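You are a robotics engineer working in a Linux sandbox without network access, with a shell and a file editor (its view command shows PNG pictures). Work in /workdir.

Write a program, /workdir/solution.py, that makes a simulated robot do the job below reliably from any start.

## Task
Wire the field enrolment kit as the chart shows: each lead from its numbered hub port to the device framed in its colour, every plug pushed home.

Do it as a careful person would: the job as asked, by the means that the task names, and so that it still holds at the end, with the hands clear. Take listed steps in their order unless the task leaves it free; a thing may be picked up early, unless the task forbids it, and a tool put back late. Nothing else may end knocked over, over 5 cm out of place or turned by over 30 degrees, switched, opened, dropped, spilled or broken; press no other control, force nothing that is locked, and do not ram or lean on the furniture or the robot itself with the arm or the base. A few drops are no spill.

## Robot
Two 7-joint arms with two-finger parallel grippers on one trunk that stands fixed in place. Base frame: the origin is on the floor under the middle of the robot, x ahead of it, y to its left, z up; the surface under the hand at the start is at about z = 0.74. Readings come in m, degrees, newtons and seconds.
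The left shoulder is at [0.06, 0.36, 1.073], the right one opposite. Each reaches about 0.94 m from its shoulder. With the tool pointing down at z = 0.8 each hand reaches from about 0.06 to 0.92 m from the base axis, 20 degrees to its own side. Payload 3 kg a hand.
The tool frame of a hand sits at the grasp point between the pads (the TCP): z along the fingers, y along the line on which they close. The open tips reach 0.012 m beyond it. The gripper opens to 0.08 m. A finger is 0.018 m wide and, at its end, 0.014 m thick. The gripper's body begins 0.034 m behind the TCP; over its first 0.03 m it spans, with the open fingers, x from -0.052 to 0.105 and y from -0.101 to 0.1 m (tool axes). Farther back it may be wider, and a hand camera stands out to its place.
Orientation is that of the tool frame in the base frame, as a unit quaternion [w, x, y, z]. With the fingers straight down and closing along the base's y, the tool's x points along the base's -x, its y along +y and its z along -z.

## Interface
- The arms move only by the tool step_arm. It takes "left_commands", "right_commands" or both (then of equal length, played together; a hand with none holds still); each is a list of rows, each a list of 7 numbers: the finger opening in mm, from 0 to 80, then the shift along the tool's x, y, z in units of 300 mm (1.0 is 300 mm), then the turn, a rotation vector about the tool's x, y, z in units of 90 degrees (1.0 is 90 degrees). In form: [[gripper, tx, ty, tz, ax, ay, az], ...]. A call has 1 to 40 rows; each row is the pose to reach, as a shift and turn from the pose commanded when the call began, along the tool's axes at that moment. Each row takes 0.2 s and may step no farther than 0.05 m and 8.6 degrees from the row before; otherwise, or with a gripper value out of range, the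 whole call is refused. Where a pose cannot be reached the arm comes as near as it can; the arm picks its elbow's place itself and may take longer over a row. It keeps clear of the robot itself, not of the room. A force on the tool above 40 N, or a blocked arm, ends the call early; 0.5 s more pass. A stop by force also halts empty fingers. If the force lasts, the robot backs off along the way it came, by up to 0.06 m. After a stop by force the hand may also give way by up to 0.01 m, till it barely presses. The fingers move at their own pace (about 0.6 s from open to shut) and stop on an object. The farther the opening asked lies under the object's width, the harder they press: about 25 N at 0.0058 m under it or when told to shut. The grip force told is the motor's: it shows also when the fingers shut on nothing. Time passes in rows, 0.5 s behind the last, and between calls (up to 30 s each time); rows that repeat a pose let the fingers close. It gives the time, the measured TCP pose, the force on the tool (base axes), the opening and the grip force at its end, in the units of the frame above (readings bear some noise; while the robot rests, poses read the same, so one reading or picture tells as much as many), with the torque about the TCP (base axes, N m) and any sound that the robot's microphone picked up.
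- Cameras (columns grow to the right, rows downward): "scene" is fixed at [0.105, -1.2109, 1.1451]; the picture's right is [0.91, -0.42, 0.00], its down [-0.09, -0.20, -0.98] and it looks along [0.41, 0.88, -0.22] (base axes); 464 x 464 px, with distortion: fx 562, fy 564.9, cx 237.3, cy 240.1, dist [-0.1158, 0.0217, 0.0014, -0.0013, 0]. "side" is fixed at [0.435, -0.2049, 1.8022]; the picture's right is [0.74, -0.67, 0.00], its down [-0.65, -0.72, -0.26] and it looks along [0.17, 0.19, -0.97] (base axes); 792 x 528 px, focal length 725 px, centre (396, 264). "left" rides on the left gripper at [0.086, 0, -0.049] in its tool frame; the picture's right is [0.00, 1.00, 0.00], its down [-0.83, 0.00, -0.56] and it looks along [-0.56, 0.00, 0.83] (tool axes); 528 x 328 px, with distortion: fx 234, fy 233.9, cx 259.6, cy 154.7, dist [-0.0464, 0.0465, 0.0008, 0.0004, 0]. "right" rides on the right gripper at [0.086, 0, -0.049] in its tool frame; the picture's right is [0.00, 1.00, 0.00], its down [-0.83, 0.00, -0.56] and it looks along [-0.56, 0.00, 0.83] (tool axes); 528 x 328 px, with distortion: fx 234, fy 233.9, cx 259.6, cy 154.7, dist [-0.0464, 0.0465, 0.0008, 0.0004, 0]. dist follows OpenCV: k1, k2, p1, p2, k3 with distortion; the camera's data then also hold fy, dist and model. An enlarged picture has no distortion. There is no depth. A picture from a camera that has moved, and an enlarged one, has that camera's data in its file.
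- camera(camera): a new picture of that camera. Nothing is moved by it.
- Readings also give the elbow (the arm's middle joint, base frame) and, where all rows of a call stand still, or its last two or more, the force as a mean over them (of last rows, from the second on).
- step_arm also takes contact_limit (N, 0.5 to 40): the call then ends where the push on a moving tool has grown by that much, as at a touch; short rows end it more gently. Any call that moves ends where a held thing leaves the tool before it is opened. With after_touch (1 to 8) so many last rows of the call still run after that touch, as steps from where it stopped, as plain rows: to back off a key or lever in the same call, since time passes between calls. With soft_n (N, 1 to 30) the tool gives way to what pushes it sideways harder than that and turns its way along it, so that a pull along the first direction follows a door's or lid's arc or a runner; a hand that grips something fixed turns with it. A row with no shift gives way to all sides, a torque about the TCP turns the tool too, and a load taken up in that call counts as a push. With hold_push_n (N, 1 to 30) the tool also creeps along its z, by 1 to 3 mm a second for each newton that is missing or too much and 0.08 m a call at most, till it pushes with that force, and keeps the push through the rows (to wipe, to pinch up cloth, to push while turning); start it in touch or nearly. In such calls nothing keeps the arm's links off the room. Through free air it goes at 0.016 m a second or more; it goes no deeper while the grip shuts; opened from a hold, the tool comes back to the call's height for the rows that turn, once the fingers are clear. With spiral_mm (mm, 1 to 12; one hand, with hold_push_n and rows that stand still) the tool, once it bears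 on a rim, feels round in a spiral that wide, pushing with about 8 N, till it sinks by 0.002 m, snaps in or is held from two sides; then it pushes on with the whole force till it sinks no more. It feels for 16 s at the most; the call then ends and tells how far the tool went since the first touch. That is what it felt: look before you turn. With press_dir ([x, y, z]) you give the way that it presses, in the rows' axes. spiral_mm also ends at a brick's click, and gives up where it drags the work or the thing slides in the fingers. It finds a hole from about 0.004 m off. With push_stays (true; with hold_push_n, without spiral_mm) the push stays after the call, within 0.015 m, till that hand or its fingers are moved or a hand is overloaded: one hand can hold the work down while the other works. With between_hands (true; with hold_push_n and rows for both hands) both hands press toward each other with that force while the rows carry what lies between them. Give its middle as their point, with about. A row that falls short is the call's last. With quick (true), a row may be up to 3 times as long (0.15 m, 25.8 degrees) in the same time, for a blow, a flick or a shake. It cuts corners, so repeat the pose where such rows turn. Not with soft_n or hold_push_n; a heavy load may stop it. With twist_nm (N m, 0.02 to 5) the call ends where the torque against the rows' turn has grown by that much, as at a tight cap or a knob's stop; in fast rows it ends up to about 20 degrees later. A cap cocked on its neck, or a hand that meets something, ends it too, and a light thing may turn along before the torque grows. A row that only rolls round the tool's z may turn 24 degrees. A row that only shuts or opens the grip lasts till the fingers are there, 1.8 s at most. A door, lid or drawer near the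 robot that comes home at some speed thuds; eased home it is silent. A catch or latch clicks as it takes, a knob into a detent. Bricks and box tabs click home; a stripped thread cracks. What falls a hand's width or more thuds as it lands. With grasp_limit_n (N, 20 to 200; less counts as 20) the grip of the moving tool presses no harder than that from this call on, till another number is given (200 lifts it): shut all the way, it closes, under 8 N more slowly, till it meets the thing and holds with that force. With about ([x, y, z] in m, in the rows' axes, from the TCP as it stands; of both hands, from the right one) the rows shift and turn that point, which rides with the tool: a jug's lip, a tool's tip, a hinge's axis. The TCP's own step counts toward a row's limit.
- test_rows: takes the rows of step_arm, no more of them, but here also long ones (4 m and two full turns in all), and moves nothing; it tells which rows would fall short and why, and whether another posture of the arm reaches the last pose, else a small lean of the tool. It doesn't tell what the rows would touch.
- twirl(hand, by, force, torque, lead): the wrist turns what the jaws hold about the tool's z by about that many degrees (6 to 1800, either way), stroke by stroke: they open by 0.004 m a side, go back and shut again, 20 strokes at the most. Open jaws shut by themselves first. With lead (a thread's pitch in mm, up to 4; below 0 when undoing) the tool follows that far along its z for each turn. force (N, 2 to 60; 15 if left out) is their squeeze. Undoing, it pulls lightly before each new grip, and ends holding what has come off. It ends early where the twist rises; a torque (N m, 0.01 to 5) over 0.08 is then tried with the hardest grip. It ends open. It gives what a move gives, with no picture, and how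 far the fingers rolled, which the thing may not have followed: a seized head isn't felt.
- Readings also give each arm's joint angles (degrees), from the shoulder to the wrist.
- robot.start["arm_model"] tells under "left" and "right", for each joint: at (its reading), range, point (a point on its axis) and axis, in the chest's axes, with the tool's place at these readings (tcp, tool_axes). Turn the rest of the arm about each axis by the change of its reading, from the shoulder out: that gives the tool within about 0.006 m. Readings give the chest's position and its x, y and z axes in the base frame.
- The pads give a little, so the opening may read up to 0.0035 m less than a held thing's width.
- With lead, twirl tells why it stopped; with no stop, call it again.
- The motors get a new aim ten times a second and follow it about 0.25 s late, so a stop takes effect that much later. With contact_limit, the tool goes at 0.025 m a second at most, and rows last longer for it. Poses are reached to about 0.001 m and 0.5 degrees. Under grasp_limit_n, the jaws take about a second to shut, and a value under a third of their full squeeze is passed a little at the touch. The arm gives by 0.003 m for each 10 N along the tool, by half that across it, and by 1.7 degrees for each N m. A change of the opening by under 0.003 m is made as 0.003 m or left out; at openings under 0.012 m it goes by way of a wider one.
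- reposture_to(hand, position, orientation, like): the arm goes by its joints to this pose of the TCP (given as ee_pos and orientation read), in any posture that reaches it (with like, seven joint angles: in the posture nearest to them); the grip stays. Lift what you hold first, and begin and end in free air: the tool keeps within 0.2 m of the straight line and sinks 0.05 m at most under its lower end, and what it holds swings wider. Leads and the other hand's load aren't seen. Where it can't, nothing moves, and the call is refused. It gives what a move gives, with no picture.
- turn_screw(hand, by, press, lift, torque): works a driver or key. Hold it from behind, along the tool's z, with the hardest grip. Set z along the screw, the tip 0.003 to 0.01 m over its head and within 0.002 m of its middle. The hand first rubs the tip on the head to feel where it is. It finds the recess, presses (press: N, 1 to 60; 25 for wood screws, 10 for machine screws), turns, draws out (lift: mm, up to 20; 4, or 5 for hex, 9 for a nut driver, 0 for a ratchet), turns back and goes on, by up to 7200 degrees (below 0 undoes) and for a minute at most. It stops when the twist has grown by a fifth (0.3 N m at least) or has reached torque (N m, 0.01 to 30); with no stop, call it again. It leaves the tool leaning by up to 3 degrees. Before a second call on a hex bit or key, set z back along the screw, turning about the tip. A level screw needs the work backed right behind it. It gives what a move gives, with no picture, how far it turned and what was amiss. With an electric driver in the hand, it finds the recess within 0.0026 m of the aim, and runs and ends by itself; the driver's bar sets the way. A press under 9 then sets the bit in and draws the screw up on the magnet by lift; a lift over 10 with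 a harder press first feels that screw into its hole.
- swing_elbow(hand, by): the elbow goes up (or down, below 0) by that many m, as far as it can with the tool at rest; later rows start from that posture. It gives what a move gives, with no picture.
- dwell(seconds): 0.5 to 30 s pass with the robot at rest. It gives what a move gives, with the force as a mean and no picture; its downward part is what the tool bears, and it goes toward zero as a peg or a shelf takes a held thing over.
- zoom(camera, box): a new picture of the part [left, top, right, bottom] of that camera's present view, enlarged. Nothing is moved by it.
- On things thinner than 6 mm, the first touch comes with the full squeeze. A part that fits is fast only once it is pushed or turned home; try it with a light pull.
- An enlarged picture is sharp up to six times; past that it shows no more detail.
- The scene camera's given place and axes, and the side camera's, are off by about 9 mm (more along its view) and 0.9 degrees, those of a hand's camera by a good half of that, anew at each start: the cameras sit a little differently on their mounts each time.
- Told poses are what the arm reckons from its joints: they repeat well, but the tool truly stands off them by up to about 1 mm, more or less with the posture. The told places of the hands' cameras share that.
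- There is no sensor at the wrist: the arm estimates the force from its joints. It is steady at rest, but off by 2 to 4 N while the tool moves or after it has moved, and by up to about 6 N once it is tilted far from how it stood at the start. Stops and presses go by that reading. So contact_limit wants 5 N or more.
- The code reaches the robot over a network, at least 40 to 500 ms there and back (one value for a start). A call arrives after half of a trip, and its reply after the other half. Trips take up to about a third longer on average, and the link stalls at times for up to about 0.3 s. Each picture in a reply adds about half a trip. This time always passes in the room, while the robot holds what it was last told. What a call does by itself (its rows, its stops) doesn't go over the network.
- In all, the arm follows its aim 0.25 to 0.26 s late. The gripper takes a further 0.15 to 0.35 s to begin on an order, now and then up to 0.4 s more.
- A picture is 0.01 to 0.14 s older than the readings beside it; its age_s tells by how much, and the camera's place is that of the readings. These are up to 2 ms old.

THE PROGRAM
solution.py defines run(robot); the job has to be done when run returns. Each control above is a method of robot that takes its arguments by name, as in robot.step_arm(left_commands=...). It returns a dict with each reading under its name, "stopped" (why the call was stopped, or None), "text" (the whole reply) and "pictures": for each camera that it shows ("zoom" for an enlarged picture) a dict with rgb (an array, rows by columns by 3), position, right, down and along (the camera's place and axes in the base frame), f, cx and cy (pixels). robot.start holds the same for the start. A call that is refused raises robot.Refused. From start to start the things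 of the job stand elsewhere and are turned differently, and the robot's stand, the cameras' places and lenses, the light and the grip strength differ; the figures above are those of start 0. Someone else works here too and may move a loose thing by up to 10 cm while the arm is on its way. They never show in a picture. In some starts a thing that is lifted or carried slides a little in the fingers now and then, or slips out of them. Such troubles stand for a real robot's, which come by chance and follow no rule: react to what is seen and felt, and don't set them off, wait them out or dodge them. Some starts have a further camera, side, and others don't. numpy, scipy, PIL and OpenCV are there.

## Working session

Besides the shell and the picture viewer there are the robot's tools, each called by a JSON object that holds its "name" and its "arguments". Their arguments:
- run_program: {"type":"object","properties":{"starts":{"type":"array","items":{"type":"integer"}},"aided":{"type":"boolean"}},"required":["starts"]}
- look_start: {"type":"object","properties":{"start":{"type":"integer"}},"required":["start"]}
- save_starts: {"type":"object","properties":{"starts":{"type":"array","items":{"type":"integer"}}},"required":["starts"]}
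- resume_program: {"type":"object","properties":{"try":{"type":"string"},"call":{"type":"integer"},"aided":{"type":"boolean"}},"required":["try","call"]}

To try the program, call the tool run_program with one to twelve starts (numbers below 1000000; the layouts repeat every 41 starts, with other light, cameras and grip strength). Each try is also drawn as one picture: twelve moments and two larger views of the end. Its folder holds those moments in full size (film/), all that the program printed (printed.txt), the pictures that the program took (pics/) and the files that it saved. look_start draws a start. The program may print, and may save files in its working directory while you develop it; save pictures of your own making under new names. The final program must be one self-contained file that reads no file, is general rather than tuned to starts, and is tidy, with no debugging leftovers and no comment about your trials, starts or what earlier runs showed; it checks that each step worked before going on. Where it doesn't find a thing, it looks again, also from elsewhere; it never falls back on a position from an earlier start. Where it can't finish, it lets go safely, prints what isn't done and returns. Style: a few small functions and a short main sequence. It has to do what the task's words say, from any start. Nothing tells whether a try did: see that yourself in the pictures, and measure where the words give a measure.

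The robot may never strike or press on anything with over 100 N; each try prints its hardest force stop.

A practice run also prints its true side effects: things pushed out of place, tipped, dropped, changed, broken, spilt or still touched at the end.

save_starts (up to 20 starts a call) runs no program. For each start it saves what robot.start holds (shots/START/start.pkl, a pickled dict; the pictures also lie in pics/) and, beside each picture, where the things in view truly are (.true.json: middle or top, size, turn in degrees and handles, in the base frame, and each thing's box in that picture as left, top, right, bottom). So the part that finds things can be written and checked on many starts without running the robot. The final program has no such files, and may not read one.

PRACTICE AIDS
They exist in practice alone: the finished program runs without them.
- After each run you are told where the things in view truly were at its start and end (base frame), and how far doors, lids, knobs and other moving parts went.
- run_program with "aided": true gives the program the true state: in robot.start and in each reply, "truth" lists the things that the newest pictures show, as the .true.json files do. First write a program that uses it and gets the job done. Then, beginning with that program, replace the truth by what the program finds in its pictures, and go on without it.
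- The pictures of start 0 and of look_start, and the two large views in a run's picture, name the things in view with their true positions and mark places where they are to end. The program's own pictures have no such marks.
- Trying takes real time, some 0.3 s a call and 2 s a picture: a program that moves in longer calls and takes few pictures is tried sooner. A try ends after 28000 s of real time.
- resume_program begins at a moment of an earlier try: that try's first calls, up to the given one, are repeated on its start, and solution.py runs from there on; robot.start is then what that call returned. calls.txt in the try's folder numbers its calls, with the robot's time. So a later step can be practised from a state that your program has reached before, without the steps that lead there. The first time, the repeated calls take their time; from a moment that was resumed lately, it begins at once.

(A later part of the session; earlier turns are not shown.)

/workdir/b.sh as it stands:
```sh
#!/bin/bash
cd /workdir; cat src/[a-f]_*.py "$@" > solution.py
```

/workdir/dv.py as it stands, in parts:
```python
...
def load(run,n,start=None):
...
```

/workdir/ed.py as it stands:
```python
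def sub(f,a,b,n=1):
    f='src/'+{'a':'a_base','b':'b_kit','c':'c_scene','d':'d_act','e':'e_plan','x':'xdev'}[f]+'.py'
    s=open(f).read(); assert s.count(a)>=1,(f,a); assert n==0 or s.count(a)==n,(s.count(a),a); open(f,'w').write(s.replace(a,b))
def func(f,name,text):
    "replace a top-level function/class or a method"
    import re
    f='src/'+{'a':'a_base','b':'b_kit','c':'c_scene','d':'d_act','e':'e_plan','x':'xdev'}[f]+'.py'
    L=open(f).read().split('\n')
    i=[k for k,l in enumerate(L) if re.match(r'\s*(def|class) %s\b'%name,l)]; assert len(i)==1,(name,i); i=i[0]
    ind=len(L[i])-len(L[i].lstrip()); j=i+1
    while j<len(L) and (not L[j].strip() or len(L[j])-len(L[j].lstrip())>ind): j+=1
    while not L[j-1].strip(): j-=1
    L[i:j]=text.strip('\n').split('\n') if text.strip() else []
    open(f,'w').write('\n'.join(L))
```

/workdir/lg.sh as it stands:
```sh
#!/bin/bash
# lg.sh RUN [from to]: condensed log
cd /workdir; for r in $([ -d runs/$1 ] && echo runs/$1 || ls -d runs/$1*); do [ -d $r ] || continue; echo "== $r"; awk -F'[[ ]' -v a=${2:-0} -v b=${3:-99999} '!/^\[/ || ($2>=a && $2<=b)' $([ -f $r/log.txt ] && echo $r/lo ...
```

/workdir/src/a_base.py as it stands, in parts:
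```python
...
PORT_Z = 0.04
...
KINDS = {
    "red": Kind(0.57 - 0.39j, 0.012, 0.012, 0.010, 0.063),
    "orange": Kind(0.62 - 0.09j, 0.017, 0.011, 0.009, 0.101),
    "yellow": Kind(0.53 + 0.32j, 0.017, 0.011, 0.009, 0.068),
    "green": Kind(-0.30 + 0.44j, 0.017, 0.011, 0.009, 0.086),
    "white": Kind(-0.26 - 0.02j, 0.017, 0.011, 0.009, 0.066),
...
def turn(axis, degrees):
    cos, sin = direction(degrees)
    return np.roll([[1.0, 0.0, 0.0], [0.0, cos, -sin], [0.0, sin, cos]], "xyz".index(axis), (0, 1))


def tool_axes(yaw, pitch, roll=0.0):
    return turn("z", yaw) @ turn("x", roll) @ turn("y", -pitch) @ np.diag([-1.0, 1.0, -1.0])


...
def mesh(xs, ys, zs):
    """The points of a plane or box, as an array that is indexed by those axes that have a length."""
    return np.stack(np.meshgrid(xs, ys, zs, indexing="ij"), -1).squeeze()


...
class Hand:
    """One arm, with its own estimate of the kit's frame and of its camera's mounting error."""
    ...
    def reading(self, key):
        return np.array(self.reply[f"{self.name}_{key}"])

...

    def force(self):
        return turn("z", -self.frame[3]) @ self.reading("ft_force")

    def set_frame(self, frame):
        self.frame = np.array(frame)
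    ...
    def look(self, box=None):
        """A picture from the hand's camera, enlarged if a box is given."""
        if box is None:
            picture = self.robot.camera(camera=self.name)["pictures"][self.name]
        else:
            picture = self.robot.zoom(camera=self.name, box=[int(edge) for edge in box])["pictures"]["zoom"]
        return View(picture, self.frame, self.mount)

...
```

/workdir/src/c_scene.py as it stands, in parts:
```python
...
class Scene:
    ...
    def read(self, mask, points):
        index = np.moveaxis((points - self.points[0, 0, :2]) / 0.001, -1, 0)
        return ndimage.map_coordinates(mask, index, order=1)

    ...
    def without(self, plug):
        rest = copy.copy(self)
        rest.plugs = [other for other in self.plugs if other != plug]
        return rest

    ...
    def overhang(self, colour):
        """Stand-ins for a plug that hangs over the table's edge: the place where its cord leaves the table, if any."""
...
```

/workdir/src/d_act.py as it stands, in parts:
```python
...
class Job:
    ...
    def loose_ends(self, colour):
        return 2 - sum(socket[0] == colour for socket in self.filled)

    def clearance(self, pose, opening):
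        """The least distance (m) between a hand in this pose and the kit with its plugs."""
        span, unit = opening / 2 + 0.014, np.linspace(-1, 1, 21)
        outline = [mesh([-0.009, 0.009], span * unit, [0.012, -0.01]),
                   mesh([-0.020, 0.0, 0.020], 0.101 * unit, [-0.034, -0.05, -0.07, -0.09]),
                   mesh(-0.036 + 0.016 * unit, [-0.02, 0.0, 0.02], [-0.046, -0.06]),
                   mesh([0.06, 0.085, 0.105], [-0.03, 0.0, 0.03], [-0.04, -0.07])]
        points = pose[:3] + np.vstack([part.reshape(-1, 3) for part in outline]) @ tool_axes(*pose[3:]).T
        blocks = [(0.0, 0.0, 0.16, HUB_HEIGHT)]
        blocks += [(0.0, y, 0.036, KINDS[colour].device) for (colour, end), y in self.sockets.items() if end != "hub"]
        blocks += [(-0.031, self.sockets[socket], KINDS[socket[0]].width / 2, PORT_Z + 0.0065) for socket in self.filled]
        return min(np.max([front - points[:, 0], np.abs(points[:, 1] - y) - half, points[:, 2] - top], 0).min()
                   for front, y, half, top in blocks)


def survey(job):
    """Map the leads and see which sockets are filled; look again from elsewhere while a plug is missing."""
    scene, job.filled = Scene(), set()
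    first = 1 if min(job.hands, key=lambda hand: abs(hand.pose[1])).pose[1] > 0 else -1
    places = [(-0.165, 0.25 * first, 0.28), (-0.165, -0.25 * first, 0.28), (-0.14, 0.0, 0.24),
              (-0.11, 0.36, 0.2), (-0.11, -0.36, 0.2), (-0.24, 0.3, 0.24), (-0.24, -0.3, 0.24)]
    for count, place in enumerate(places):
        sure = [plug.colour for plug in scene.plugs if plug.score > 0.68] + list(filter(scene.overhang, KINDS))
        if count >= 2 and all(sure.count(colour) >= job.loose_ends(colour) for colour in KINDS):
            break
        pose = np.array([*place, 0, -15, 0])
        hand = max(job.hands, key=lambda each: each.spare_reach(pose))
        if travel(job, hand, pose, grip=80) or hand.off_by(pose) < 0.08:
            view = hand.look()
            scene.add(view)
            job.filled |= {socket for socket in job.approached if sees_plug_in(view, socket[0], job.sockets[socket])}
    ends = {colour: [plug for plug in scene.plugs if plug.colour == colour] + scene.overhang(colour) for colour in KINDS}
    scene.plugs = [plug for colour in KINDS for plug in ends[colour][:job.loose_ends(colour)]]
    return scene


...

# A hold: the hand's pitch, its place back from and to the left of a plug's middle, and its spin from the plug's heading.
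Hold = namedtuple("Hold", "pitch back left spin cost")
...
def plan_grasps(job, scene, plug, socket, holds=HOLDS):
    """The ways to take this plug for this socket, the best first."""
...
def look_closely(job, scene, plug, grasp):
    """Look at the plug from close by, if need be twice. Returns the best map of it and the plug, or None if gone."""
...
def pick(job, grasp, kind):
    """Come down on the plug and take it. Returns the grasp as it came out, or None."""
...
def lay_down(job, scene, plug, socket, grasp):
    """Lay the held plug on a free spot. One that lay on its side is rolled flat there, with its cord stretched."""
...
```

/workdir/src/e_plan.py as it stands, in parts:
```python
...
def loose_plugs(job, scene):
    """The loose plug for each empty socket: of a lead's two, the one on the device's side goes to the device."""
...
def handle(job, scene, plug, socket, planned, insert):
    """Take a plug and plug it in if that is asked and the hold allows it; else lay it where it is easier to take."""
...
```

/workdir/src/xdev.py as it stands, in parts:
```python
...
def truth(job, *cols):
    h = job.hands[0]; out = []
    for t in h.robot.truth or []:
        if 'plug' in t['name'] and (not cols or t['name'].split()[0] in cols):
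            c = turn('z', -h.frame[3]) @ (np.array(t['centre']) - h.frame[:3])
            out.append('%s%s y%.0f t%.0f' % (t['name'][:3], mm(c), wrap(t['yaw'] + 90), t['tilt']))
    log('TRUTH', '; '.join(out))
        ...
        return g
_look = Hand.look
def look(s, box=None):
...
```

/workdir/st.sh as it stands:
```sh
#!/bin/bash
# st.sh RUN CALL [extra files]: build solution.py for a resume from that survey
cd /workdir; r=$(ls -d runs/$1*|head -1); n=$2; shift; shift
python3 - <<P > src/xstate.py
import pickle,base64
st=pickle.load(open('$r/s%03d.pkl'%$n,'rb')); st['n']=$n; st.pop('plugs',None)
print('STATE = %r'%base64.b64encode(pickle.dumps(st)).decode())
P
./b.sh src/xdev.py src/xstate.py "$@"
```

```bash
cd /workdir && grep -h -A4 "look_closely -> . (.* 32.0 0.0)" runs/02[2-5]*/log.txt | cut -c1-170 | head -90
```

```text
[888 t=1840 r=3444] look_closely -> r (-223.8 285.7 15.9 91.0 32.0 0.0) b9 s0 c0.22
[890 t=1844 r=3452]      r to (-223.8 285.7 15.9 91.0 32.0 0.0) at (-224.7 285.7 15.8 91.1 31.9 0.0) F [2. 3. 0.] op 25.5 
[891 t=1845 r=3457]      r to (-224.2 285.7 15.9) at (-224.7 285.6 16.0 91.1 31.9 0.0) F [2. 3. 0.] op 19.3 
[893 t=1848 r=3465] pick -> MISS
[896 t=1858 r=3473] unwind left J[70,-20,-106,126,-25,51,-22] J[-33,3,-6,125,0,52,-39]
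--
[902 t=1872 r=3487] look_closely -> l (-223.3 287.3 15.9 90.0 32.0 0.0) b9 s0 c0.25
[904 t=1875 r=3493]      l to (-223.3 287.3 15.9 90.0 32.0 0.0) at (-223.5 286.6 15.7 89.9 31.9 0.1) F [-1. -2.  2.] op 25.8 
[905 t=1877 r=3497]      l to (-223.4 287.0 15.8) at (-223.5 286.5 15.9 89.9 31.9 0.1) F [-1. -3.  2.] op 19.3 
[907 t=1880 r=3504] pick -> MISS
[911 t=1886 r=3511] survey -> 4:  ^ora16 ^ora13
--
[1006 t=2074 r=3748] look_closely -> r (-245.9 248.1 15.9 130.0 32.0 0.0) b9 s0 c0.24
[1008 t=2077 r=3753]      r to (-245.9 248.1 15.9 130.0 32.0 0.0) at (-245.0 249.1 16.8 130.1 31.7 -0.1) F [-2.  1.  0.] op 25.7 
[1009 t=2079 r=3756]      r to (-245.5 248.5 16.3) at (-244.8 249.1 17.0 130.1 32.1 0.2) F [-2.  0.  1.] op 19.1 
[1011 t=2081 r=3760] pick -> MISS
[1016 t=2095 r=3771] unwind right J[-110,19,72,126,-23,51,-23] J[-47,3,8,125,-1,52,-38]
--
[258 t=476 r=947] look_closely -> l (-265.3 346.1 15.9 99.0 32.0 0.0) b9 s0 c0.21
[260 t=480 r=950]      l to (-265.3 346.1 15.9 99.0 32.0 0.0) at (-265.4 345.9 16.5 99.2 32.1 -0.1) F [ 1. -1.  2.] op 26.0 
[261 t=482 r=952]      l to (-265.3 346.0 16.2) at (-265.4 345.9 16.5 99.2 32.1 -0.1) F [ 1. -0.  2.] op 19.3 
[263 t=484 r=955] pick -> MISS
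[267 t=496 r=965] unwind left J[-118,50,92,113,-54,92,-9] J[-21,-3,-29,131,-2,52,-49]
--
[739 t=1494 r=2602] look_closely -> l (-270.9 348.2 15.9 101.0 32.0 0.0) b9 s0 c0.56
[741 t=1498 r=2605]      l to (-270.9 348.2 15.9 101.0 32.0 0.0) at (-270.3 348.2 16.4 101.0 32.1 -0.1) F [ 1. -1.  1.] op 26.3 
[742 t=1499 r=2608]      l to (-270.7 348.2 16.1) at (-270.3 348.2 16.5 101.1 32.0 0.0) F [ 1. -1.  0.] op 19.3 
[744 t=1502 r=2612] pick -> MISS
[748 t=1512 r=2621] survey -> 4:  ^ora8
--
[1029 t=2104 r=3407] look_closely -> l (-246.1 368.4 15.9 98.0 32.0 0.0) b9 s0 c0.90
[1031 t=2108 r=3410]      l to (-246.1 368.4 15.9 98.0 32.0 0.0) at (-246.1 368.2 15.5 97.9 32.0 -0.2) F [-1. -0.  2.] op 26.0 
[1032 t=2109 r=3412]      l to (-246.1 368.3 15.8) at (-246.2 368.2 15.5 97.9 32.0 -0.2) F [-1. -0.  2.] op 19.3 
[1034 t=2112 r=3415] pick -> MISS
[1038 t=2120 r=3425] survey -> 3:  ^ora8
--
[321 t=618 r=1492] look_closely -> l (-187.6 343.5 15.9 80.0 32.0 0.0) b9 s0 c0.24
[323 t=622 r=1497]      l to (-187.6 343.5 15.9 80.0 32.0 0.0) at (-187.5 343.7 15.7 80.2 31.8 0.1) F [-1. -2. -1.] op 26.6 
[324 t=623 r=1504]      l to (-187.5 343.6 15.8) at (-187.7 343.6 16.0 80.2 32.0 -0.4) F [-2. -2. -2.] op 19.3 
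[326 t=626 r=1513] pick -> MISS
[330 t=632 r=1519] survey -> 10: 
--
[418 t=790 r=1789] look_closely -> r (-34.1 -406.5 19.7 22.0 32.0 0.0) b0 s90 c0.93
[420 t=793 r=1792]      r to (-34.1 -406.5 19.7 22.0 32.0 0.0) at (-34.0 -406.9 21.2 22.1 32.0 -0.1) F [-1.  1.  6.] op 37.0 
[421 t=795 r=1796]      r to (-34.1 -406.7 20.3) at (-34.4 -406.9 21.0 21.9 32.1 -0.2) F [-0. -1.  3.] op 28.6 
[421 t=795 r=1796] pick -> ok
[421 t=795 r=1796] lay_down whi(-25 -406 -66 0.94)
--
[698 t=1306 r=2611] look_closely -> l (-183.1 341.4 15.9 72.0 32.0 0.0) b9 s0 c0.58
[700 t=1310 r=2614]      l to (-183.1 341.4 15.9 72.0 32.0 0.0) at (-182.7 341.3 15.9 72.2 32.1 0.0) F [-1. -2. -0.] op 25.8 
[701 t=1312 r=2616]      l to (-182.9 341.4 15.9) at (-182.7 341.3 15.9 72.2 32.1 0.0) F [-1. -2. -0.] op 19.3 
[703 t=1314 r=2619] pick -> MISS
[707 t=1320 r=2625] survey -> 2: 
--
[852 t=1609 r=2881] look_closely -> l (-177.0 339.7 15.9 68.0 32.0 0.0) b9 s0 c0.93
[854 t=1613 r=2885]      l to (-177.0 339.7 15.9 68.0 32.0 0.0) at (-176.7 339.3 15.9 68.0 32.0 -0.1) F [-2. -3.  1.] op 26.0 
[855 t=1614 r=2887]      l to (-176.9 339.5 15.9) at (-176.7 339.3 15.9 68.0 32.0 -0.1) F [-2. -3.  1.] op 19.3 
[857 t=1616 r=2890] pick -> MISS
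[861 t=1622 r=2897] survey -> 2: 
--
[581 t=1055 r=1796] look_closely -> r (-272.7 338.4 15.9 96.0 32.0 0.0) b9 s0 c0.23
[583 t=1058 r=1799]      r to (-272.7 338.4 15.9 96.0 32.0 0.0) at (-271.7 338.0 15.4 95.8 32.1 0.0) F [-1. -1. -0.] op 26.4 
[584 t=1060 r=1801]      r to (-272.3 338.2 15.7) at (-272.4 337.7 15.5 96.3 32.1 0.0) F [ 0. -1. -0.] op 19.2 
[586 t=1062 r=1804] pick -> MISS
[591 t=1078 r=1819] survey -> 3: 
--
[593 t=1085 r=1824] look_closely -> l (-271.2 338.1 15.9 97.0 32.0 0.0) b9 s0 c0.25
[595 t=1088 r=1827]      l to (-271.2 338.1 15.9 97.0 32.0 0.0) at (-271.1 337.8 16.0 97.1 31.8 -0.1) F [-1. -0. -2.] op 26.3 
[596 t=1090 r=1829]      l to (-271.2 337.9 16.0) at (-271.0 337.8 16.0 97.1 31.8 -0.1) F [-1. -0. -2.] op 19.2 
[598 t=1092 r=1831] pick -> MISS
[602 t=1098 r=1838] survey -> 3: 
--
[337 t=705 r=1064] look_closely -> r (-219.3 254.0 18.9 84.0 32.0 0.0) b9 s0 c0.34
[339 t=708 r=1068]      r to (-219.3 254.0 18.9 84.0 32.0 0.0) at (-218.2 253.5 18.3 84.0 31.8 0.1) F [ 0. -1.  2.] op 26.1 
[340 t=710 r=1073]      r to (-218.8 253.8 18.7) at (-218.2 253.4 18.4 84.0 31.8 0.1) F [ 0. -0.  1.] op 18.8 
[342 t=712 r=1080] pick -> MISS
[347 t=727 r=1093] unwind right J[-108,17,71,126,-20,50,-25] J[-39,2,0,125,0,52,-39]
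--
[840 t=1704 r=2653] look_closely -> r (-233.9 258.5 18.9 78.0 32.0 0.0) b9 s0 c0.68
[842 t=1707 r=2656]      r to (-233.9 258.5 18.9 78.0 32.0 0.0) at (-234.3 258.9 19.4 78.1 31.8 0.0) F [ 1. -1.  2.] op 25.7 
[843 t=1708 r=2658]      r to (-234.0 258.7 19.1) at (-234.4 258.8 19.2 78.1 31.8 -0.1) F [ 1. -1.  2.] op 18.8 
[845 t=1711 r=2661] pick -> MISS
[850 t=1724 r=2673] survey -> 4: 
--
[1051 t=2110 r=3106] look_closely -> r (-263.3 277.4 15.9 82.0 32.0 0.0) b9 s0 c0.89
[1053 t=2114 r=3110]      r to (-263.3 277.4 15.9 82.0 32.0 0.0) at (-261.9 277.3 15.9 81.9 31.9 -0.0) F [-0. -0.  2.] op 26.4 
[1054 t=2115 r=3112]      r to (-262.7 277.4 15.9) at (-261.9 277.1 16.0 81.9 31.9 -0.0) F [-0. -0.  2.] op 19.1 
[1056 t=2117 r=3114] pick -> MISS
[1061 t=2133 r=3128] unwind right J[-111,21,74,126,-26,51,-21] J[-40,3,2,124,0,53,-39]
--
```

```bash
cd /workdir && python3 sm.py '025*' side; cat t_ins.py; ls t_*.py
```

```text
== runs/025_start11 19 attempts; real 978 s
== runs/025_start12 39 attempts; real 2717 s
== runs/025_start14 23 attempts; real 1751 s
== runs/025_start19 42 attempts; real 2455 s
   597 ora(-113 -68 12) hub l b60 s0 c1.48  FORCE FAIL lay(side)
== runs/025_start2 25 attempts; real 1415 s
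== runs/025_start25 25 attempts; real 1820 s
== runs/025_start37 70 attempts; real 5031 s
   446 blu(-138 -390 -90) dev r b7 s0 c0.13  lay(side) rolled1.0
   466 blu(-193 -497 -95) dev r b7 s0 c0.12  lay(side) rolled-1.0 reach
   495 blu(-251 -482 -117) dev r b3 s180 c1.26  lay(side) rolled1.0
   770 blu(-203 -491 -101) dev r b6 s0 c0.39  lay(side) rolled-1.0 reach
   829 blu(-244 -483 -117) dev r b10 s0 c0.48  lay(side) rolled1.0
   846 blu(-190 -505 -95) dev r b6 s0 c0.73  lay(side) rolled-1.0 reach
   863 blu(-243 -484 -118) dev r b10 s0 c0.83  lay(side) rolled1.0
   880 blu(-195 -504 -98) dev r b6 s0 c1.08  lay(side) rolled-1.0 reach
   1013 blu(-217 -499 -108) dev r b10 s0 c1.19  lay(side) rolled1.0
   1030 blu(-160 -513 -93) dev r b3 s0 c1.23  lay(side) rolled-1.0 reach
   1205 yel(-160 -188 -121) dev l b9 s0 c0.23  lay(side) reach rolled1.0 SLIP
   1235 yel(-82 301 55) dev l b0 s-25 c1.30  lay(side) rolled-1.0 reach
   1269 yel(-136 375 78) dev r b7 s0 c0.09  lay(side) reach rolled1.0
== runs/025_start38 27 attempts; real 2200 s
== runs/025_start6 35 attempts; real 1787 s
== runs/025_start7 47 attempts; real 3440 s
   446 ora(-152 10 -163) dev l b10 s0 c0.43  lay(side) rolled1.0
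   465 ora(-173 -53 -18) dev l b10 s0 c0.08  lay(side) rolled-1.0
== runs/025_start8 32 attempts; real 2715 s
   559 yel(-136 99 -82) dev l b0 s90 c0.91  lay(side) rolled1.0
== runs/025_start9 39 attempts; real 1747 s
import sys,re,glob
import numpy as np
from collections import defaultdict
R=defaultdict(list)
for r in sorted(glob.glob('runs/%s*'%sys.argv[1])):
    cur=None
    for l in open(r+'/log.txt'):
        m=re.search(r"plug_in \('(\w+)', '(\w+)'\)",l)
        if m: cur=(m[1],m[2]); tries=0; rec=[]; continue
        if not cur: continue
        if 'see_held' in l: tries+=1; rec.append([])
        m=re.search(r"([lr]) to \((.*?)\) at \((.*?)\) F \[(.*?)\]",l)
        if m and rec: rec[-1].append((m[1],[float(x) for x in m[2].split()],[float(x) for x in m[3].split()],[float(x) for x in m[4].split()]))
        if 'plug_in ->' in l:
            if rec and rec[0]:
                a=rec[0][0]; z=rec[-1][-2] if len(rec[-1])>1 else a
                R[cur].append((r[9:],a[0],tries,'True' in l,a[2][0]-a[1][0],z[2][1]-a[1][1],z[2][2]-a[1][2],z[3]))
            cur=None
for k in sorted(R,key=lambda k:k[::-1]):
    v=R[k]; print(k,len(v),'first',sum(t==1 and ok for _,_,t,ok,*_ in v),'second',sum(t==2 and ok for _,_,t,ok,*_ in v),'F',np.median([x[7] for x in v if x[3]],0))
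    if len(sys.argv)>2 and k[0] in sys.argv[2:]:
        for x in v: print('    ',x[:4],np.round(x[4:7],1),x[7])
t_cl.py
t_cmp.py
t_col.py
t_col2.py
t_cov2.py
t_cover.py
t_det.py
t_dev.py
t_first.py
t_flip.py
t_gl.py
t_held.py
t_held2.py
t_held3.py
t_hub.py
t_ins.py
t_look.py
t_map.py
t_mask.py
t_miss.py
t_op.py
t_plan.py
t_reach.py
t_slide.py
```

```bash
cd /workdir && python3 - <<'EOF'
from ed import *
sub('d','''        blocks += [(-0.031, self.sockets[socket], KINDS[socket[0]].width / 2, PORT_Z + 0.0065) for socket in self.filled]
''','''        blocks += [(-0.031, self.sockets[each], KINDS[each[0]].width / 2, PORT_Z + 0.0065) for each in self.filled]
''')
sub('d','''    ends = {colour: [plug for plug in scene.plugs if plug.colour == colour] + scene.overhang(colour) for colour in KINDS}
    scene.plugs = [plug for colour in KINDS for plug in ends[colour][:job.loose_ends(colour)]]
''','''    ends = [[plug for plug in scene.plugs if plug.colour == colour] + scene.overhang(colour) for colour in KINDS]
    scene.plugs = [plug for colour, plugs in zip(KINDS, ends) for plug in plugs[:job.loose_ends(colour)]]
''')
sub('d',"# A hold: the hand's pitch, its place back from and to the left of a plug's middle, and its spin from the plug's heading.","# A hold: the hand's pitch, its place back from and left of a plug's middle, and its spin from the plug's heading.")
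sub('a','''    def force(self):
        return turn("z", -self.frame[3]) @ self.reading("ft_force")

''','')
sub('x','''_look = Hand.look''','''Hand.force = lambda s: turn("z", -s.frame[3]) @ s.reading("ft_force")
_look = Hand.look''')
EOF
ls runs/025_start2/s*.pkl | head -3; W=400 ./lg.sh 025_start2 0 45 | head -20
cat > src/xexp.py <<'EOF'
def experiment(job):
    scene = survey(job)
    for col, end in (('green', 'hub'), ('blue', 'device'), ('purple', 'device')):
        for rep in range(3):
            plugs = loose_plugs(job, scene); socket = (col, end)
            if socket not in plugs: log('missing', socket); break
            plug = plugs[socket]
            gr = plan_grasps(job, scene, plug, socket)
            if not gr: log('no grasp'); break
            if rep == 0:
                close, seen = look_closely(job, scene, plug, gr[0])
                g = pick(job, plan_grasps(job, close, seen, socket)[0], KINDS[col])
                if not g: break
                _g = globals()['grips']; globals()['grips'] = lambda *a: False
                lay_down(job, scene.without(plug), seen, socket, g); globals()['grips'] = _g
                g.hand.look()
            else:
                handle(job, scene, plug, socket, gr[0], False)
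            scene = survey(job); truth(job, col)
EOF

```

```text
runs/025_start2/s034.pkl
runs/025_start2/s038.pkl
runs/025_start2/s052.pkl
== runs/025_start2
[11 20] calibrate -> ('left', True, array([ 0.6833, -0.0006, 0.7395, 0.0031]), array([-0.0037, 0.002 , -0.0012, 0.0044, 0.1751, -0.1526]))
[22 41] calibrate -> ('right', True, array([ 0.6835, -0.0003, 0.7417, -0.0056]), array([-0.0052, 0.0017, 0.0015, -0.3758, 0.0179, 0.5215]))
[24 44] read_chart -> ['red', 'orange', 'white', 'green', 'yellow', 'purple', 'blue']
[30 60] find_devices -> {'white': -276.4, 'orange': 197.4, 'blue': -356.3, 'yellow': -196.5, 'red': 359.9, 'green': 278.2, 'purple': -435.9}
[34 70] survey -> 14: ora(-25 173 91 0.81) whi(-38 257 87 0.83) blu(-88 272 89 0.99) red(-104 379 79 0.94) yel(-178 312 92 1.00) gre(-256 277 90 1.00) pur(-285 182 90 1.00) ora(-26 -368 -93 0.77) whi(-43 -286 -89 0.91) blu(-88 -272 -89 0.98) yel(-151 -224 -87 0.90) red(-182 -152 -90 1.00) pur(-202 -348 -80 1.00) gre(-271 -266 -92 1.00)
[34 70] hub_order -> ('orange', 'white', 'blue', 'yellow', 'red', 'green', 'purple')
[38 77] survey -> 14: 
[38 77] handle ora(-26 173 92 0.77) device l (-34.2 173 20.5 2 25 0) b0 s-90 c0.87 ASIDE
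[40 81] look_closely -> l (-36.2 175.3 20.5 0 25 0) b0 s-90 c0.87
[43 90] l to (-36.2 175.3 20.5 0 25 0) at (-36.1 175.4 20.3 0.1 25.1 -0) F [ 1. 1. -0.] op 36.6 
[44 95] l to (-36.1 175.4 20.4) at (-36.1 175.4 20.3 -0 25.1 0) F [ 1. 2. -0.] op 28.5 
[44 95] pick -> ok
[44 95] lay_down ora(-26 173 92 0.77)
[44 95] free_spot -> ('(-162.2 377.2 20.3 -15 25.1 0)', False)
[45 144] l to (-162.2 377.2 50.3 -15 25.1 0) at (-162.5 376.9 50.8 -14.8 25.1 0.1) F [0. 3. 0.] op 28.5 
```

```bash
cd /workdir && python3 - <<'EOF'
s=open('src/xexp.py').read()
s=s.replace("""                lay_down(job, scene.without(plug), seen, socket, g); globals()['grips'] = _g
""","""                _r = globals()['rolling_poses']
                globals()['rolling_poses'] = lambda spot: [p - [0, 0, (KINDS[col].width - KINDS[col].height) / 2 + 0.001, 0, 0, 0] for p in _r(spot)]
                lay_down(job, scene.without(plug), seen, socket, g); globals()['grips'] = _g; globals()['rolling_poses'] = _r
""")
open('src/xexp.py','w').write(s)
EOF
./st.sh 025_start2 34 src/xexp.py && python3 -c "import solution"
```

```text
(no output)
```

{"name": "resume_program", "arguments": {"try": "025_start2", "call": 34, "aided": true}}

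```text
start 2: the program ran to its end; ended at 337 s after 121 calls; force stops 2, the hardest at 131 N; side effects: none; picture: runs/026_start2/film.png
truly, at the start (base frame, m): red lead middle [0.546, 0.111, 0.743]; red plug middle [0.58, 0.38, 0.746], turned -9.0 degrees; red plug middle [0.501, -0.155, 0.746], turned 180.0 degrees; green lead middle [0.416, 0.006, 0.743]; green plug middle [0.429, 0.277, 0.745], turned -2.0 degrees; green plug middle [0.414, -0.266, 0.745], turned 178.0 degrees; orange lead middle [0.656, -0.097, 0.743]; orange plug middle [0.657, 0.175, 0.745], turned 0.0 degrees; orange plug middle [0.656, -0.37, 0.745], turned 180.0 degrees; yellow lead middle [0.512, 0.042, 0.743]; yellow plug middle [0.506, 0.313, 0.745], turned 4.0 degrees; yellow plug middle [0.532, -0.228, 0.745], turned -179.0 degrees; white lead middle [0.642, -0.014, 0.743]; white plug middle [0.644, 0.258, 0.745], turned -1.0 degrees; white plug middle [0.639, -0.287, 0.745], turned 179.0 degrees; blue lead middle [0.595, 0.0, 0.743]
truly, at the end (base frame, m): red lead middle [0.546, 0.111, 0.743]; red plug middle [0.58, 0.38, 0.746], turned -9.0 degrees; red plug middle [0.501, -0.155, 0.746], turned 180.0 degrees; green lead middle [0.429, 0.102, 0.743]; green plug middle [0.441, 0.374, 0.745], turned -8.0 degrees; green plug middle [0.432, -0.17, 0.745], turned -180.0 degrees; orange lead middle [0.656, -0.097, 0.743]; orange plug middle [0.657, 0.175, 0.745], turned 0.0 degrees; orange plug middle [0.656, -0.37, 0.745], turned 180.0 degrees; yellow lead middle [0.512, 0.042, 0.743]; yellow plug middle [0.506, 0.313, 0.745], turned 4.0 degrees; yellow plug middle [0.532, -0.228, 0.745], turned -179.0 degrees; white lead middle [0.642,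 -0.014, 0.743]; white plug middle [0.644, 0.258, 0.745], turned -1.0 degrees; white plug middle [0.639, -0.287, 0.745], turned 179.0 degrees; blue lead middle [0.595, 0.011, 0.743]
```

```bash
cd /workdir && W=200 ./lg.sh 026_start2
```

```text
== runs/026_start2
[38 58] survey -> 14: ora(-25 174 90 0.83) whi(-38 259 86 0.79) blu(-88 271 90 0.98) red(-104 379 80 0.96) yel(-178 312 92 1.00) gre(-256 277 90 1.00) pur(-286 182 89 1.00) ora(-26 -369 -93 0.88) whi(
[41 65] look_closely -> gre(-271 -267 -90 1.00)
[41 65] pick l (-270.7 -260.7 14.8 -90 14 0) b6 s0 c-0.03
[44 69] l to (-270.7 -260.7 14.8 -90 14 0) at (-270.9 -260.5 15.3 -89.9 14.2 -0.3) F [ 2. 2. -0.] op 22 
[45 71] l to (-270.8 -260.6 15) at (-271.1 -261 15.9 -89.8 13.7 0.2) F [2. 2. 0.] op 16.1 
[45 71] pick -> ok
[45 71] lay_down gre(-271 -267 -90 1.00)
[45 71] free_spot -> ('gre(-262 -225 -91 0.00)', True)
[46 80] l to (-261.9 -219 45.9 -90.7 13.7 0) at (-261.8 -219.9 46.7 -90.8 13.6 -0.1) F [ 2. 2. -1.] op 16.1 
[47 86] l to (-261.9 -219.3 15.9) at (-262.5 -219 16 -90.8 13.6 -0.1) F [ 1. 2. -0.] op 16.1 
[51 93] l to (-271.6 -229.5 18.3 -0.8 34 0) at (-271 -229.2 18.2 -0.9 34.4 0.2) F [-0. 4. 2.] op 49 
[52 96] l to (-271.4 -229.4 18.2) at (-271.5 -229.7 18.7 -1 34.2 -0.1) F [0. 4. 3.] op 28.5 
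[54 107] l to (-250.2 -230.1 19.3) at (-250.7 -229.9 26.8 -0.5 -40.2 -0.3) F [-0. 2. -1.] op 28.5 STOP
[56 112] roll_flat -> 0.001
[62 126] survey -> 14: gre(-252 315 83 1.00) pur(-288 186 89 1.00) gre(-260 -230 -88 1.00)
[62 126] TRUTH gre(-250.2 313.6 5.5) y83 t90; gre(-259.3 -229.4 5.5) y-87 t90
[62 126] handle gre(-260 -230 -88 1.00) hub l (-260.5 -223.7 14.8 -88 14 0) b6 s0 c-0.04 ASIDE
[65 133] look_closely -> gre(-261 -230 -89 1.00)
[65 133] pick l (-261.1 -224.3 14.8 -89 14 0) b6 s0 c-0.04
[68 136] l to (-261.1 -224.3 14.8 -89 14 0) at (-261.4 -223.8 15 -89 14 -0.3) F [ 0. 2. -1.] op 22.6 
[69 138] l to (-261.2 -224.1 14.9) at (-261.5 -223.8 15.2 -88.9 14.3 0) F [ 0. 2. -0.] op 16.1 
[69 138] pick -> ok
[69 138] lay_down gre(-261 -230 -89 1.00)
[69 139] free_spot -> ('gre(-253 -195 -89 0.00)', False)
[70 148] l to (-253.1 -189 45.2 -89 14.3 0) at (-253.3 -189.7 45.1 -88.9 14.3 0) F [ 2. -1. 0.] op 16.1 
[71 154] l to (-253.2 -189.3 15.2) at (-253.1 -189.2 15.4 -88.9 14.3 0) F [ 1. 1. -1.] op 16.1 
[78 170] survey -> 14: gre(-247 344 82 0.99) gre(-253 -195 -87 1.00)
[78 170] TRUTH gre(-246.2 344.6 5.5) y83 t90; gre(-252.3 -195.4 5.5) y-87 t90
[78 170] handle gre(-253 -195 -87 1.00) hub r (-253.3 -188.7 14.8 -87 14 0) b6 s0 c-0.00 ASIDE
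[80 174] look_closely -> gre(-254 -197 -87 1.00)
[80 174] pick r (-254.3 -190.7 14.8 -87 14 0) b6 s0 c-0.00
[83 179] r to (-254.3 -190.7 14.8 -87 14 0) at (-254.3 -190.4 15.1 -86.8 14.1 0) F [ 1. 1. -0.] op 22 
[84 180] r to (-254.3 -190.6 14.9) at (-254.2 -190.4 15.2 -87.5 14.1 0) F [ 1. -0. -0.] op 16.1 
[84 180] pick -> ok
[84 180] lay_down gre(-254 -197 -87 1.00)
[84 181] free_spot -> ('gre(-253 -165 -87 0.00)', False)
[86 194] r to (-253.3 -159 45.2 -87 14.1 0) at (-253.2 -159 45.5 -87.5 14.1 -0.1) F [ 1. -0. -1.] op 16.1 
[87 200] r to (-253.3 -159 15.2) at (-252.8 -159.5 15.3 -87.5 14.1 0) F [-1. -0. 0.] op 16.1 
[91 208] unwind right J[-72,-40,113,144,46,38,90] J[0,-22,0,142,0,60,0]
[95 216] survey -> 14: gre(-243 375 81 0.98) gre(-252 -163 -83 0.99)
[95 216] TRUTH gre(-242.2 374.6 5.5) y82 t90; gre(-251.3 -165.4 5.5) y-85 t90
[97 219] look_closely -> blu(-88 -272 -90 1.00)
[97 219] pick r (-96.9 -272.3 22.5 0 25 0) b0 s90 c1.12
[100 222] r to (-96.9 -272.3 22.5 0 25 0) at (-96.9 -272.3 22.7 -0 25 -0.2) F [ 2. -0. 0.] op 37.5 
[101 224] r to (-96.9 -272.3 22.6) at (-97 -272.2 22.8 0.2 25.3 0.2) F [ 1. -1. -1.] op 0 
[103 225] pick -> MISS
[105 228] look_closely -> pur(-202 -349 -82 1.00)
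[105 228] pick r (-203.5 -339.3 15.8 -82 28 0) b10 s0 c0.19
[108 233] r to (-203.5 -339.3 15.8 -82 28 0) at (-202.7 -339.2 16.1 -82.1 28 -0.2) F [ 0. -0. -1.] op 25.1 
[109 234] r to (-203.2 -339.3 15.9) at (-202.7 -339.1 16.1 -82.1 28 -0.2) F [ 0. -0. -1.] op 18.9 
[109 234] pick -> ok
[109 234] lay_down pur(-202 -349 -82 1.00)
[109 235] free_spot -> ('pur(-118 -450 -75 0.00)', True)
[110 255] r to (-120.6 -440.3 46.1 -75.1 28 0) at (-121 -439.7 45.8 -75 28.1 0.5) F [ 1. 1. -1.] op 18.9 
[111 259] r to (-120.7 -440.1 16.1) at (-120.5 -440.3 16.6 -75 28 0.5) F [-3. 0. -0.] op 18.9 
[115 266] r to (-125.8 -456.7 19 15 34 0) at (-125.3 -456.2 19 14.9 33.7 -0.3) F [1. 0. 0.] op 49 
[116 268] r to (-125.6 -456.5 19) at (-125.4 -456.3 19.1 14.9 33.7 -0.3) F [ 1. -1. 0.] op 28.5 
[117 278] > stopped in row 12 (right hand): the force on the tool passed its limit at 131 N (the readings are from after the stop); the commanded pose is now the 
[117 278] r to (-106.5 -451.5 22 15 -40 0) at (-107.6 -451.9 25.1 14.5 -34.2 0) F [-3. 2. 0.] op 28.8 STOP
[118 282] > stopped in row 2 (right hand): the force on the tool passed its limit at 59 N (the readings are from after the stop); the commanded pose is now the me
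[118 282] r to (-107.6 -451.9 18.1) at (-107 -452 23.3 14.5 -34.1 0) F [ 1. 0. -2.] op 28.8 STOP
[120 286] roll_flat -> 0.001
[125 292] survey -> 14: blu(-88 284 88 0.98) pur(-274 67 104 0.98) blu(-84 -260 -87 0.96) pur(-120 -456 -72 0.94) gre(-251 -168 -90 0.99)
[125 292] TRUTH 
[125 292] handle pur(-120 -456 -72 0.94) device r (-123.3 -446.4 15.8 -72 28 0) b10 s0 c0.19 ASIDE
[127 296] look_closely -> pur(-120 -456 -76 1.00)
[127 296] pick r (-122.8 -446 15.8 -76 28 0) b10 s0 c0.18
[130 300] r to (-122.8 -446 15.8 -76 28 0) at (-123.4 -445.9 16 -76.4 27.9 -0) F [ 1. 1. -1.] op 24.5 
[131 301] r to (-123 -445.9 15.9) at (-123.4 -446.1 16 -76.4 27.9 -0) F [ 1. 1. -1.] op 19.2 
[131 301] pick -> ok
[131 301] lay_down pur(-120 -456 -76 1.00)
[131 302] free_spot -> ('pur(-154 -465 -76 0.00)', False)
[132 310] r to (-156.4 -455.3 46 -76 27.9 0) at (-156.5 -454.8 46 -76.4 27.9 -0) F [ 1. -1. -2.] op 19.2 
[133 316] r to (-156.5 -455.1 16) at (-156.5 -455.2 16.2 -76.4 27.9 -0) F [ 2. 1. -1.] op 19.2 
[139 326] survey -> 14: pur(-273 63 104 0.99) pur(-154 -468 -78 0.97)
[139 326] TRUTH 
[139 326] handle pur(-154 -468 -78 0.97) device r (-155.7 -458.7 15.9 -78 32 0) b9 s0 c0.25 ASIDE
[141 329] unwind right J[100,-20,-83,125,-16,72,26] J[0,-22,0,142,0,61,0]
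[143 332] look_closely -> pur(-154 -467 -79 1.00)
[143 333] pick r (-155.6 -458.1 15.9 -79 32 0) b9 s0 c0.24
[146 337] r to (-155.6 -458.1 15.9 -79 32 0) at (-155 -458.9 16.3 -79.1 32 0.1) F [-1. 1. -1.] op 25.1 
[147 338] r to (-155.4 -458.4 16.1) at (-155.1 -458.8 16.2 -78.9 32 0) F [-1. 1. -1.] op 18.9 
[147 338] pick -> ok
[147 338] lay_down pur(-154 -467 -79 1.00)
[147 339] free_spot -> ('pur(-190 -465 -79 0.00)', False)
[148 346] r to (-191.7 -456.2 46.2 -79 32 0) at (-191.6 -456.2 46.6 -78.9 32 0) F [ 2. 0. -2.] op 18.9 
[149 351] r to (-191.7 -456.2 16.2) at (-191.5 -456.4 16.2 -78.9 32 0) F [-0. -1. -2.] op 18.9 
[155 360] survey -> 14: pur(-189 -465 -81 0.98)
[155 360] TRUTH 
```

```bash
cd /workdir && cat > t_pk.py <<'EOF'
import re,glob,sys
from collections import defaultdict
R=defaultdict(lambda:[0,0,[]])
for r in sorted(sum([glob.glob('runs/%s*'%a) for a in sys.argv[1:]],[])):
    if not glob.glob(r+'/log.txt'): continue
    col=None;key=None;op=None
    for l in open(r+'/log.txt'):
        m=re.search(r'\] handle (\w+)\(',l)
        if m: col=m[1]
        m=re.search(r'(?:look_closely ->|pick) [lr] \((\S+) (\S+) (\S+) (\S+) (\S+) \S+\) b(\S+) s(\S+)',l)
        if m:
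            s=abs(int(m[7])); b=float(m[6])
            kind='cord' if b>15 else 'side' if s%180==0 else 'ends' if s==90 else 'corner'
            key=(kind,col if kind in('ends',) else '',int(float(m[5])) if kind in ('ends',) else s)
        m=re.search(r'op (\S+)',l)
        if m: op=m[1]
        if 'pick ->' in l and key:
            R[key]['MISS' in l]+=1
            if 'MISS' in l: R[key][2].append(op)
            key=None
for k in sorted(R): print(k,R[k][0],'ok',R[k][1],'miss',' '.join(R[k][2][:14]))
EOF
python3 t_pk.py 023 024 025
```

```text
('cord', '', 0) 4 ok 8 miss 2.0 0.0 0.0 0.0 1.9 0.0 0.0 10.4
('cord', '', 35) 3 ok 3 miss 2.0 25.5 19.4
('cord', '', 180) 7 ok 2 miss 10.3 9.5
('corner', '', 25) 5 ok 0 miss 
('corner', '', 42) 4 ok 0 miss 
('corner', '', 138) 4 ok 0 miss 
('corner', '', 155) 1 ok 0 miss 
('ends', 'blu', 14) 1 ok 0 miss 
('ends', 'blu', 25) 30 ok 1 miss 0.7
('ends', 'blu', 32) 4 ok 0 miss 
('ends', 'gre', 25) 1 ok 0 miss 
('ends', 'ora', 25) 29 ok 1 miss 0.0
('ends', 'ora', 32) 1 ok 0 miss 
('ends', 'pur', 14) 3 ok 0 miss 
('ends', 'pur', 25) 26 ok 2 miss 0.0 11.0
('ends', 'whi', 25) 30 ok 2 miss 0.0 28.5
('ends', 'whi', 32) 6 ok 0 miss 
('ends', 'yel', 14) 1 ok 0 miss 
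('ends', 'yel', 25) 14 ok 3 miss 0.0 0.0 0.0
('ends', 'yel', 32) 1 ok 0 miss 
('side', '', 0) 425 ok 277 miss 19.0 19.0 19.0 19.0 19.0 19.0 19.0 19.0 19.0 19.0 19.0 19.0 19.0 19.0
('side', '', 180) 13 ok 7 miss 9.2 19.6 20.4 17.1 17.1 19.1 11.9
```

View /workdir/runs/026_start2/film.png

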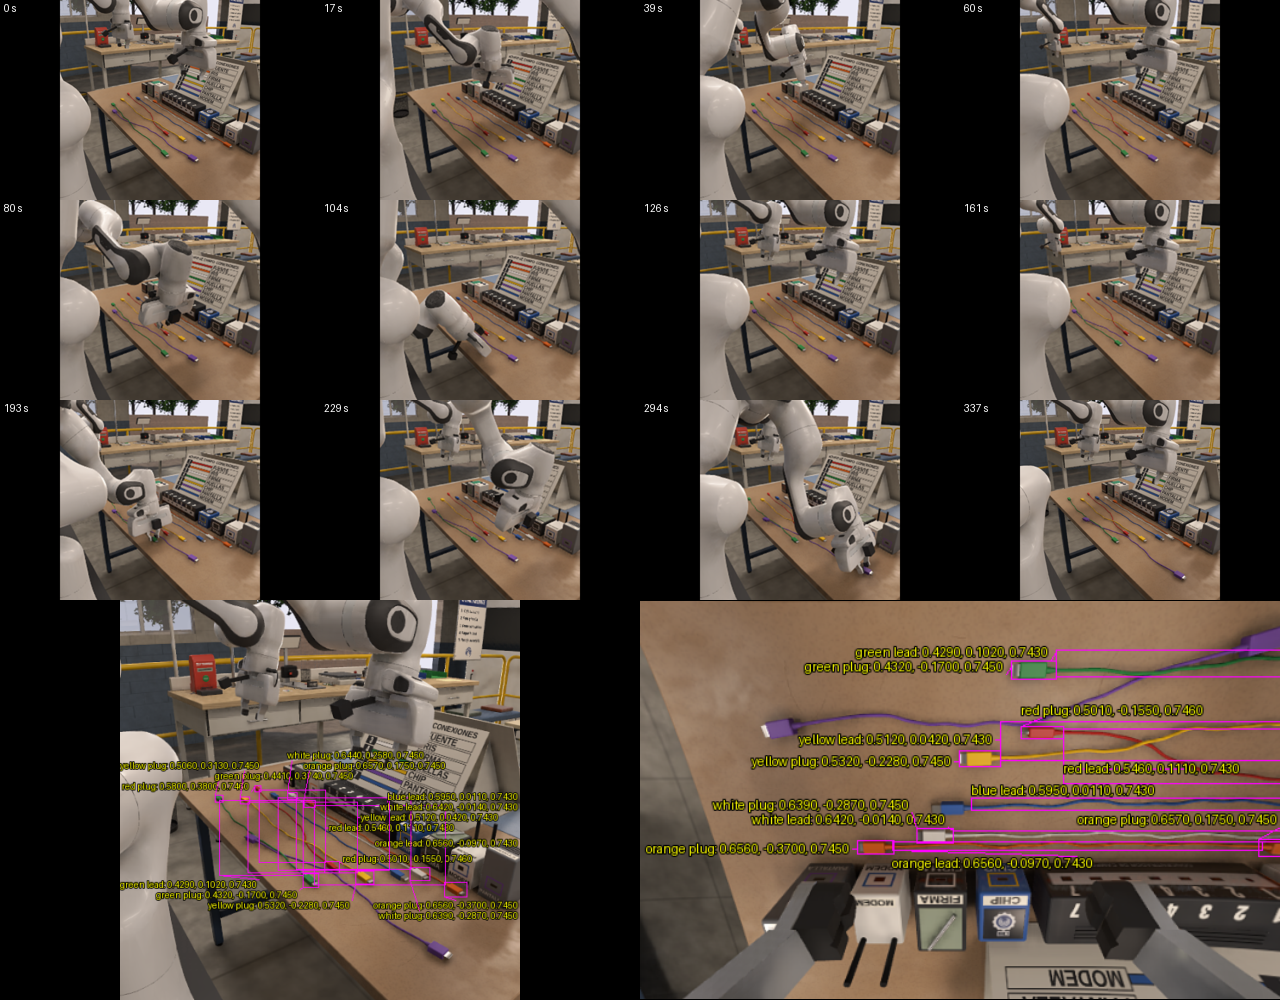

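```bash
cd /workdir && ./b.sh && python3 - <<'EOF'
from dv import *
job,sc,views=load('026_start2',125)
for pitch in (-30,-34.2,-37,-40):
    pose=np.array([-.1076,-.4519,.0251,14.5,pitch,0])
    print(pitch, job.clearance(pose,.03))
    for z in (-.05,-.07,-.09,-.11,-.13,-.15,-.18):
        p=pose[:3]+S.mesh([-0.02,-0.045],[0,-0.05,-.1,.05,.1],z).reshape(-1,3)@S.tool_axes(*pose[3:]).T
        if pitch==-34.2: print(z,(p[[0,2,4,5,6]]*1e3).round().tolist())
import json
t=json.load(open('shots/2/pics/000_scene.true.json')) if glob.glob('shots/2/pics/000_scene.true.json') else None
for x in (t if isinstance(t,list) else t.get('things',t)):
    if 'plug' not in x['name'] and 'lead' not in x['name']: print(x['name'],x['centre'],x['size'])
EOF
python3 - <<'EOF'
import cv2,glob
f=sorted(glob.glob('/workdir/runs/026_start2/film/*')); print(f)
a=cv2.imread([x for x in f][9]); b=cv2.imread(f[5]); print(a.shape)
import numpy as np
cv2.imwrite('/workdir/v/m.png',np.hstack([cv2.resize(a[100:400,164:464],None,fx=2,fy=2),cv2.resize(b[150:450,0:300],None,fx=2,fy=2)]))
EOF
```

```text
-30 0.029949067246135025
-34.2 0.027436076989874422
-0.05 [[-64.0, -441.0, 55.0], [-39.0, -538.0, 55.0], [-89.0, -344.0, 55.0], [-44.0, -436.0, 41.0], [-32.0, -484.0, 41.0]]
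-0.07 [[-53.0, -438.0, 72.0], [-28.0, -535.0, 72.0], [-79.0, -341.0, 72.0], [-33.0, -433.0, 58.0], [-21.0, -481.0, 58.0]]
-0.09 [[-43.0, -435.0, 88.0], [-18.0, -532.0, 88.0], [-68.0, -338.0, 88.0], [-23.0, -430.0, 74.0], [-10.0, -478.0, 74.0]]
-0.11 [[-32.0, -432.0, 105.0], [-7.0, -529.0, 105.0], [-57.0, -335.0, 105.0], [-12.0, -427.0, 91.0], [1.0, -476.0, 91.0]]
-0.13 [[-21.0, -429.0, 121.0], [4.0, -526.0, 121.0], [-46.0, -333.0, 121.0], [-1.0, -424.0, 107.0], [12.0, -473.0, 107.0]]
-0.15 [[-10.0, -427.0, 138.0], [15.0, -523.0, 138.0], [-35.0, -330.0, 138.0], [10.0, -421.0, 124.0], [23.0, -470.0, 124.0]]
-0.18 [[6.0, -422.0, 163.0], [31.0, -519.0, 163.0], [-19.0, -326.0, 163.0], [26.0, -417.0, 149.0], [39.0, -466.0, 149.0]]
-37 0.024524908548024138
-40 0.021585891671285218
['/workdir/runs/026_start2/film/00_0s.png', '/workdir/runs/026_start2/film/01_17s.png', '/workdir/runs/026_start2/film/02_39s.png', '/workdir/runs/026_start2/film/03_60s.png', '/workdir/runs/026_start2/film/04_80s.png', '/workdir/runs/026_start2/film/05_104s.png', '/workdir/runs/026_start2/film/06_126s.png', '/workdir/runs/026_start2/film/07_161s.png', '/workdir/runs/026_start2/film/08_193s.png', '/workdir/runs/026_start2/film/09_229s.png', '/workdir/runs/026_start2/film/10_294s.png', '/workdir/runs/026_start2/film/11_337s.png']
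(400, 640, 3)Traceback (most recent call last):
  File "<stdin>", line 5, in <module>
    return _nx.concatenate(arrs, 1, dtype=dtype, casting=casting)
           ~~~~~~~~~~~~~~~^^^^^^^^^^^^^^^^^^^^^^^^^^^^^^^^^^^^^^^
ValueError: all the input array dimensions except for the concatenation axis must match exactly, but along dimension 0, the array at index 0 has size 600 and the array at index 1 has size 500
```

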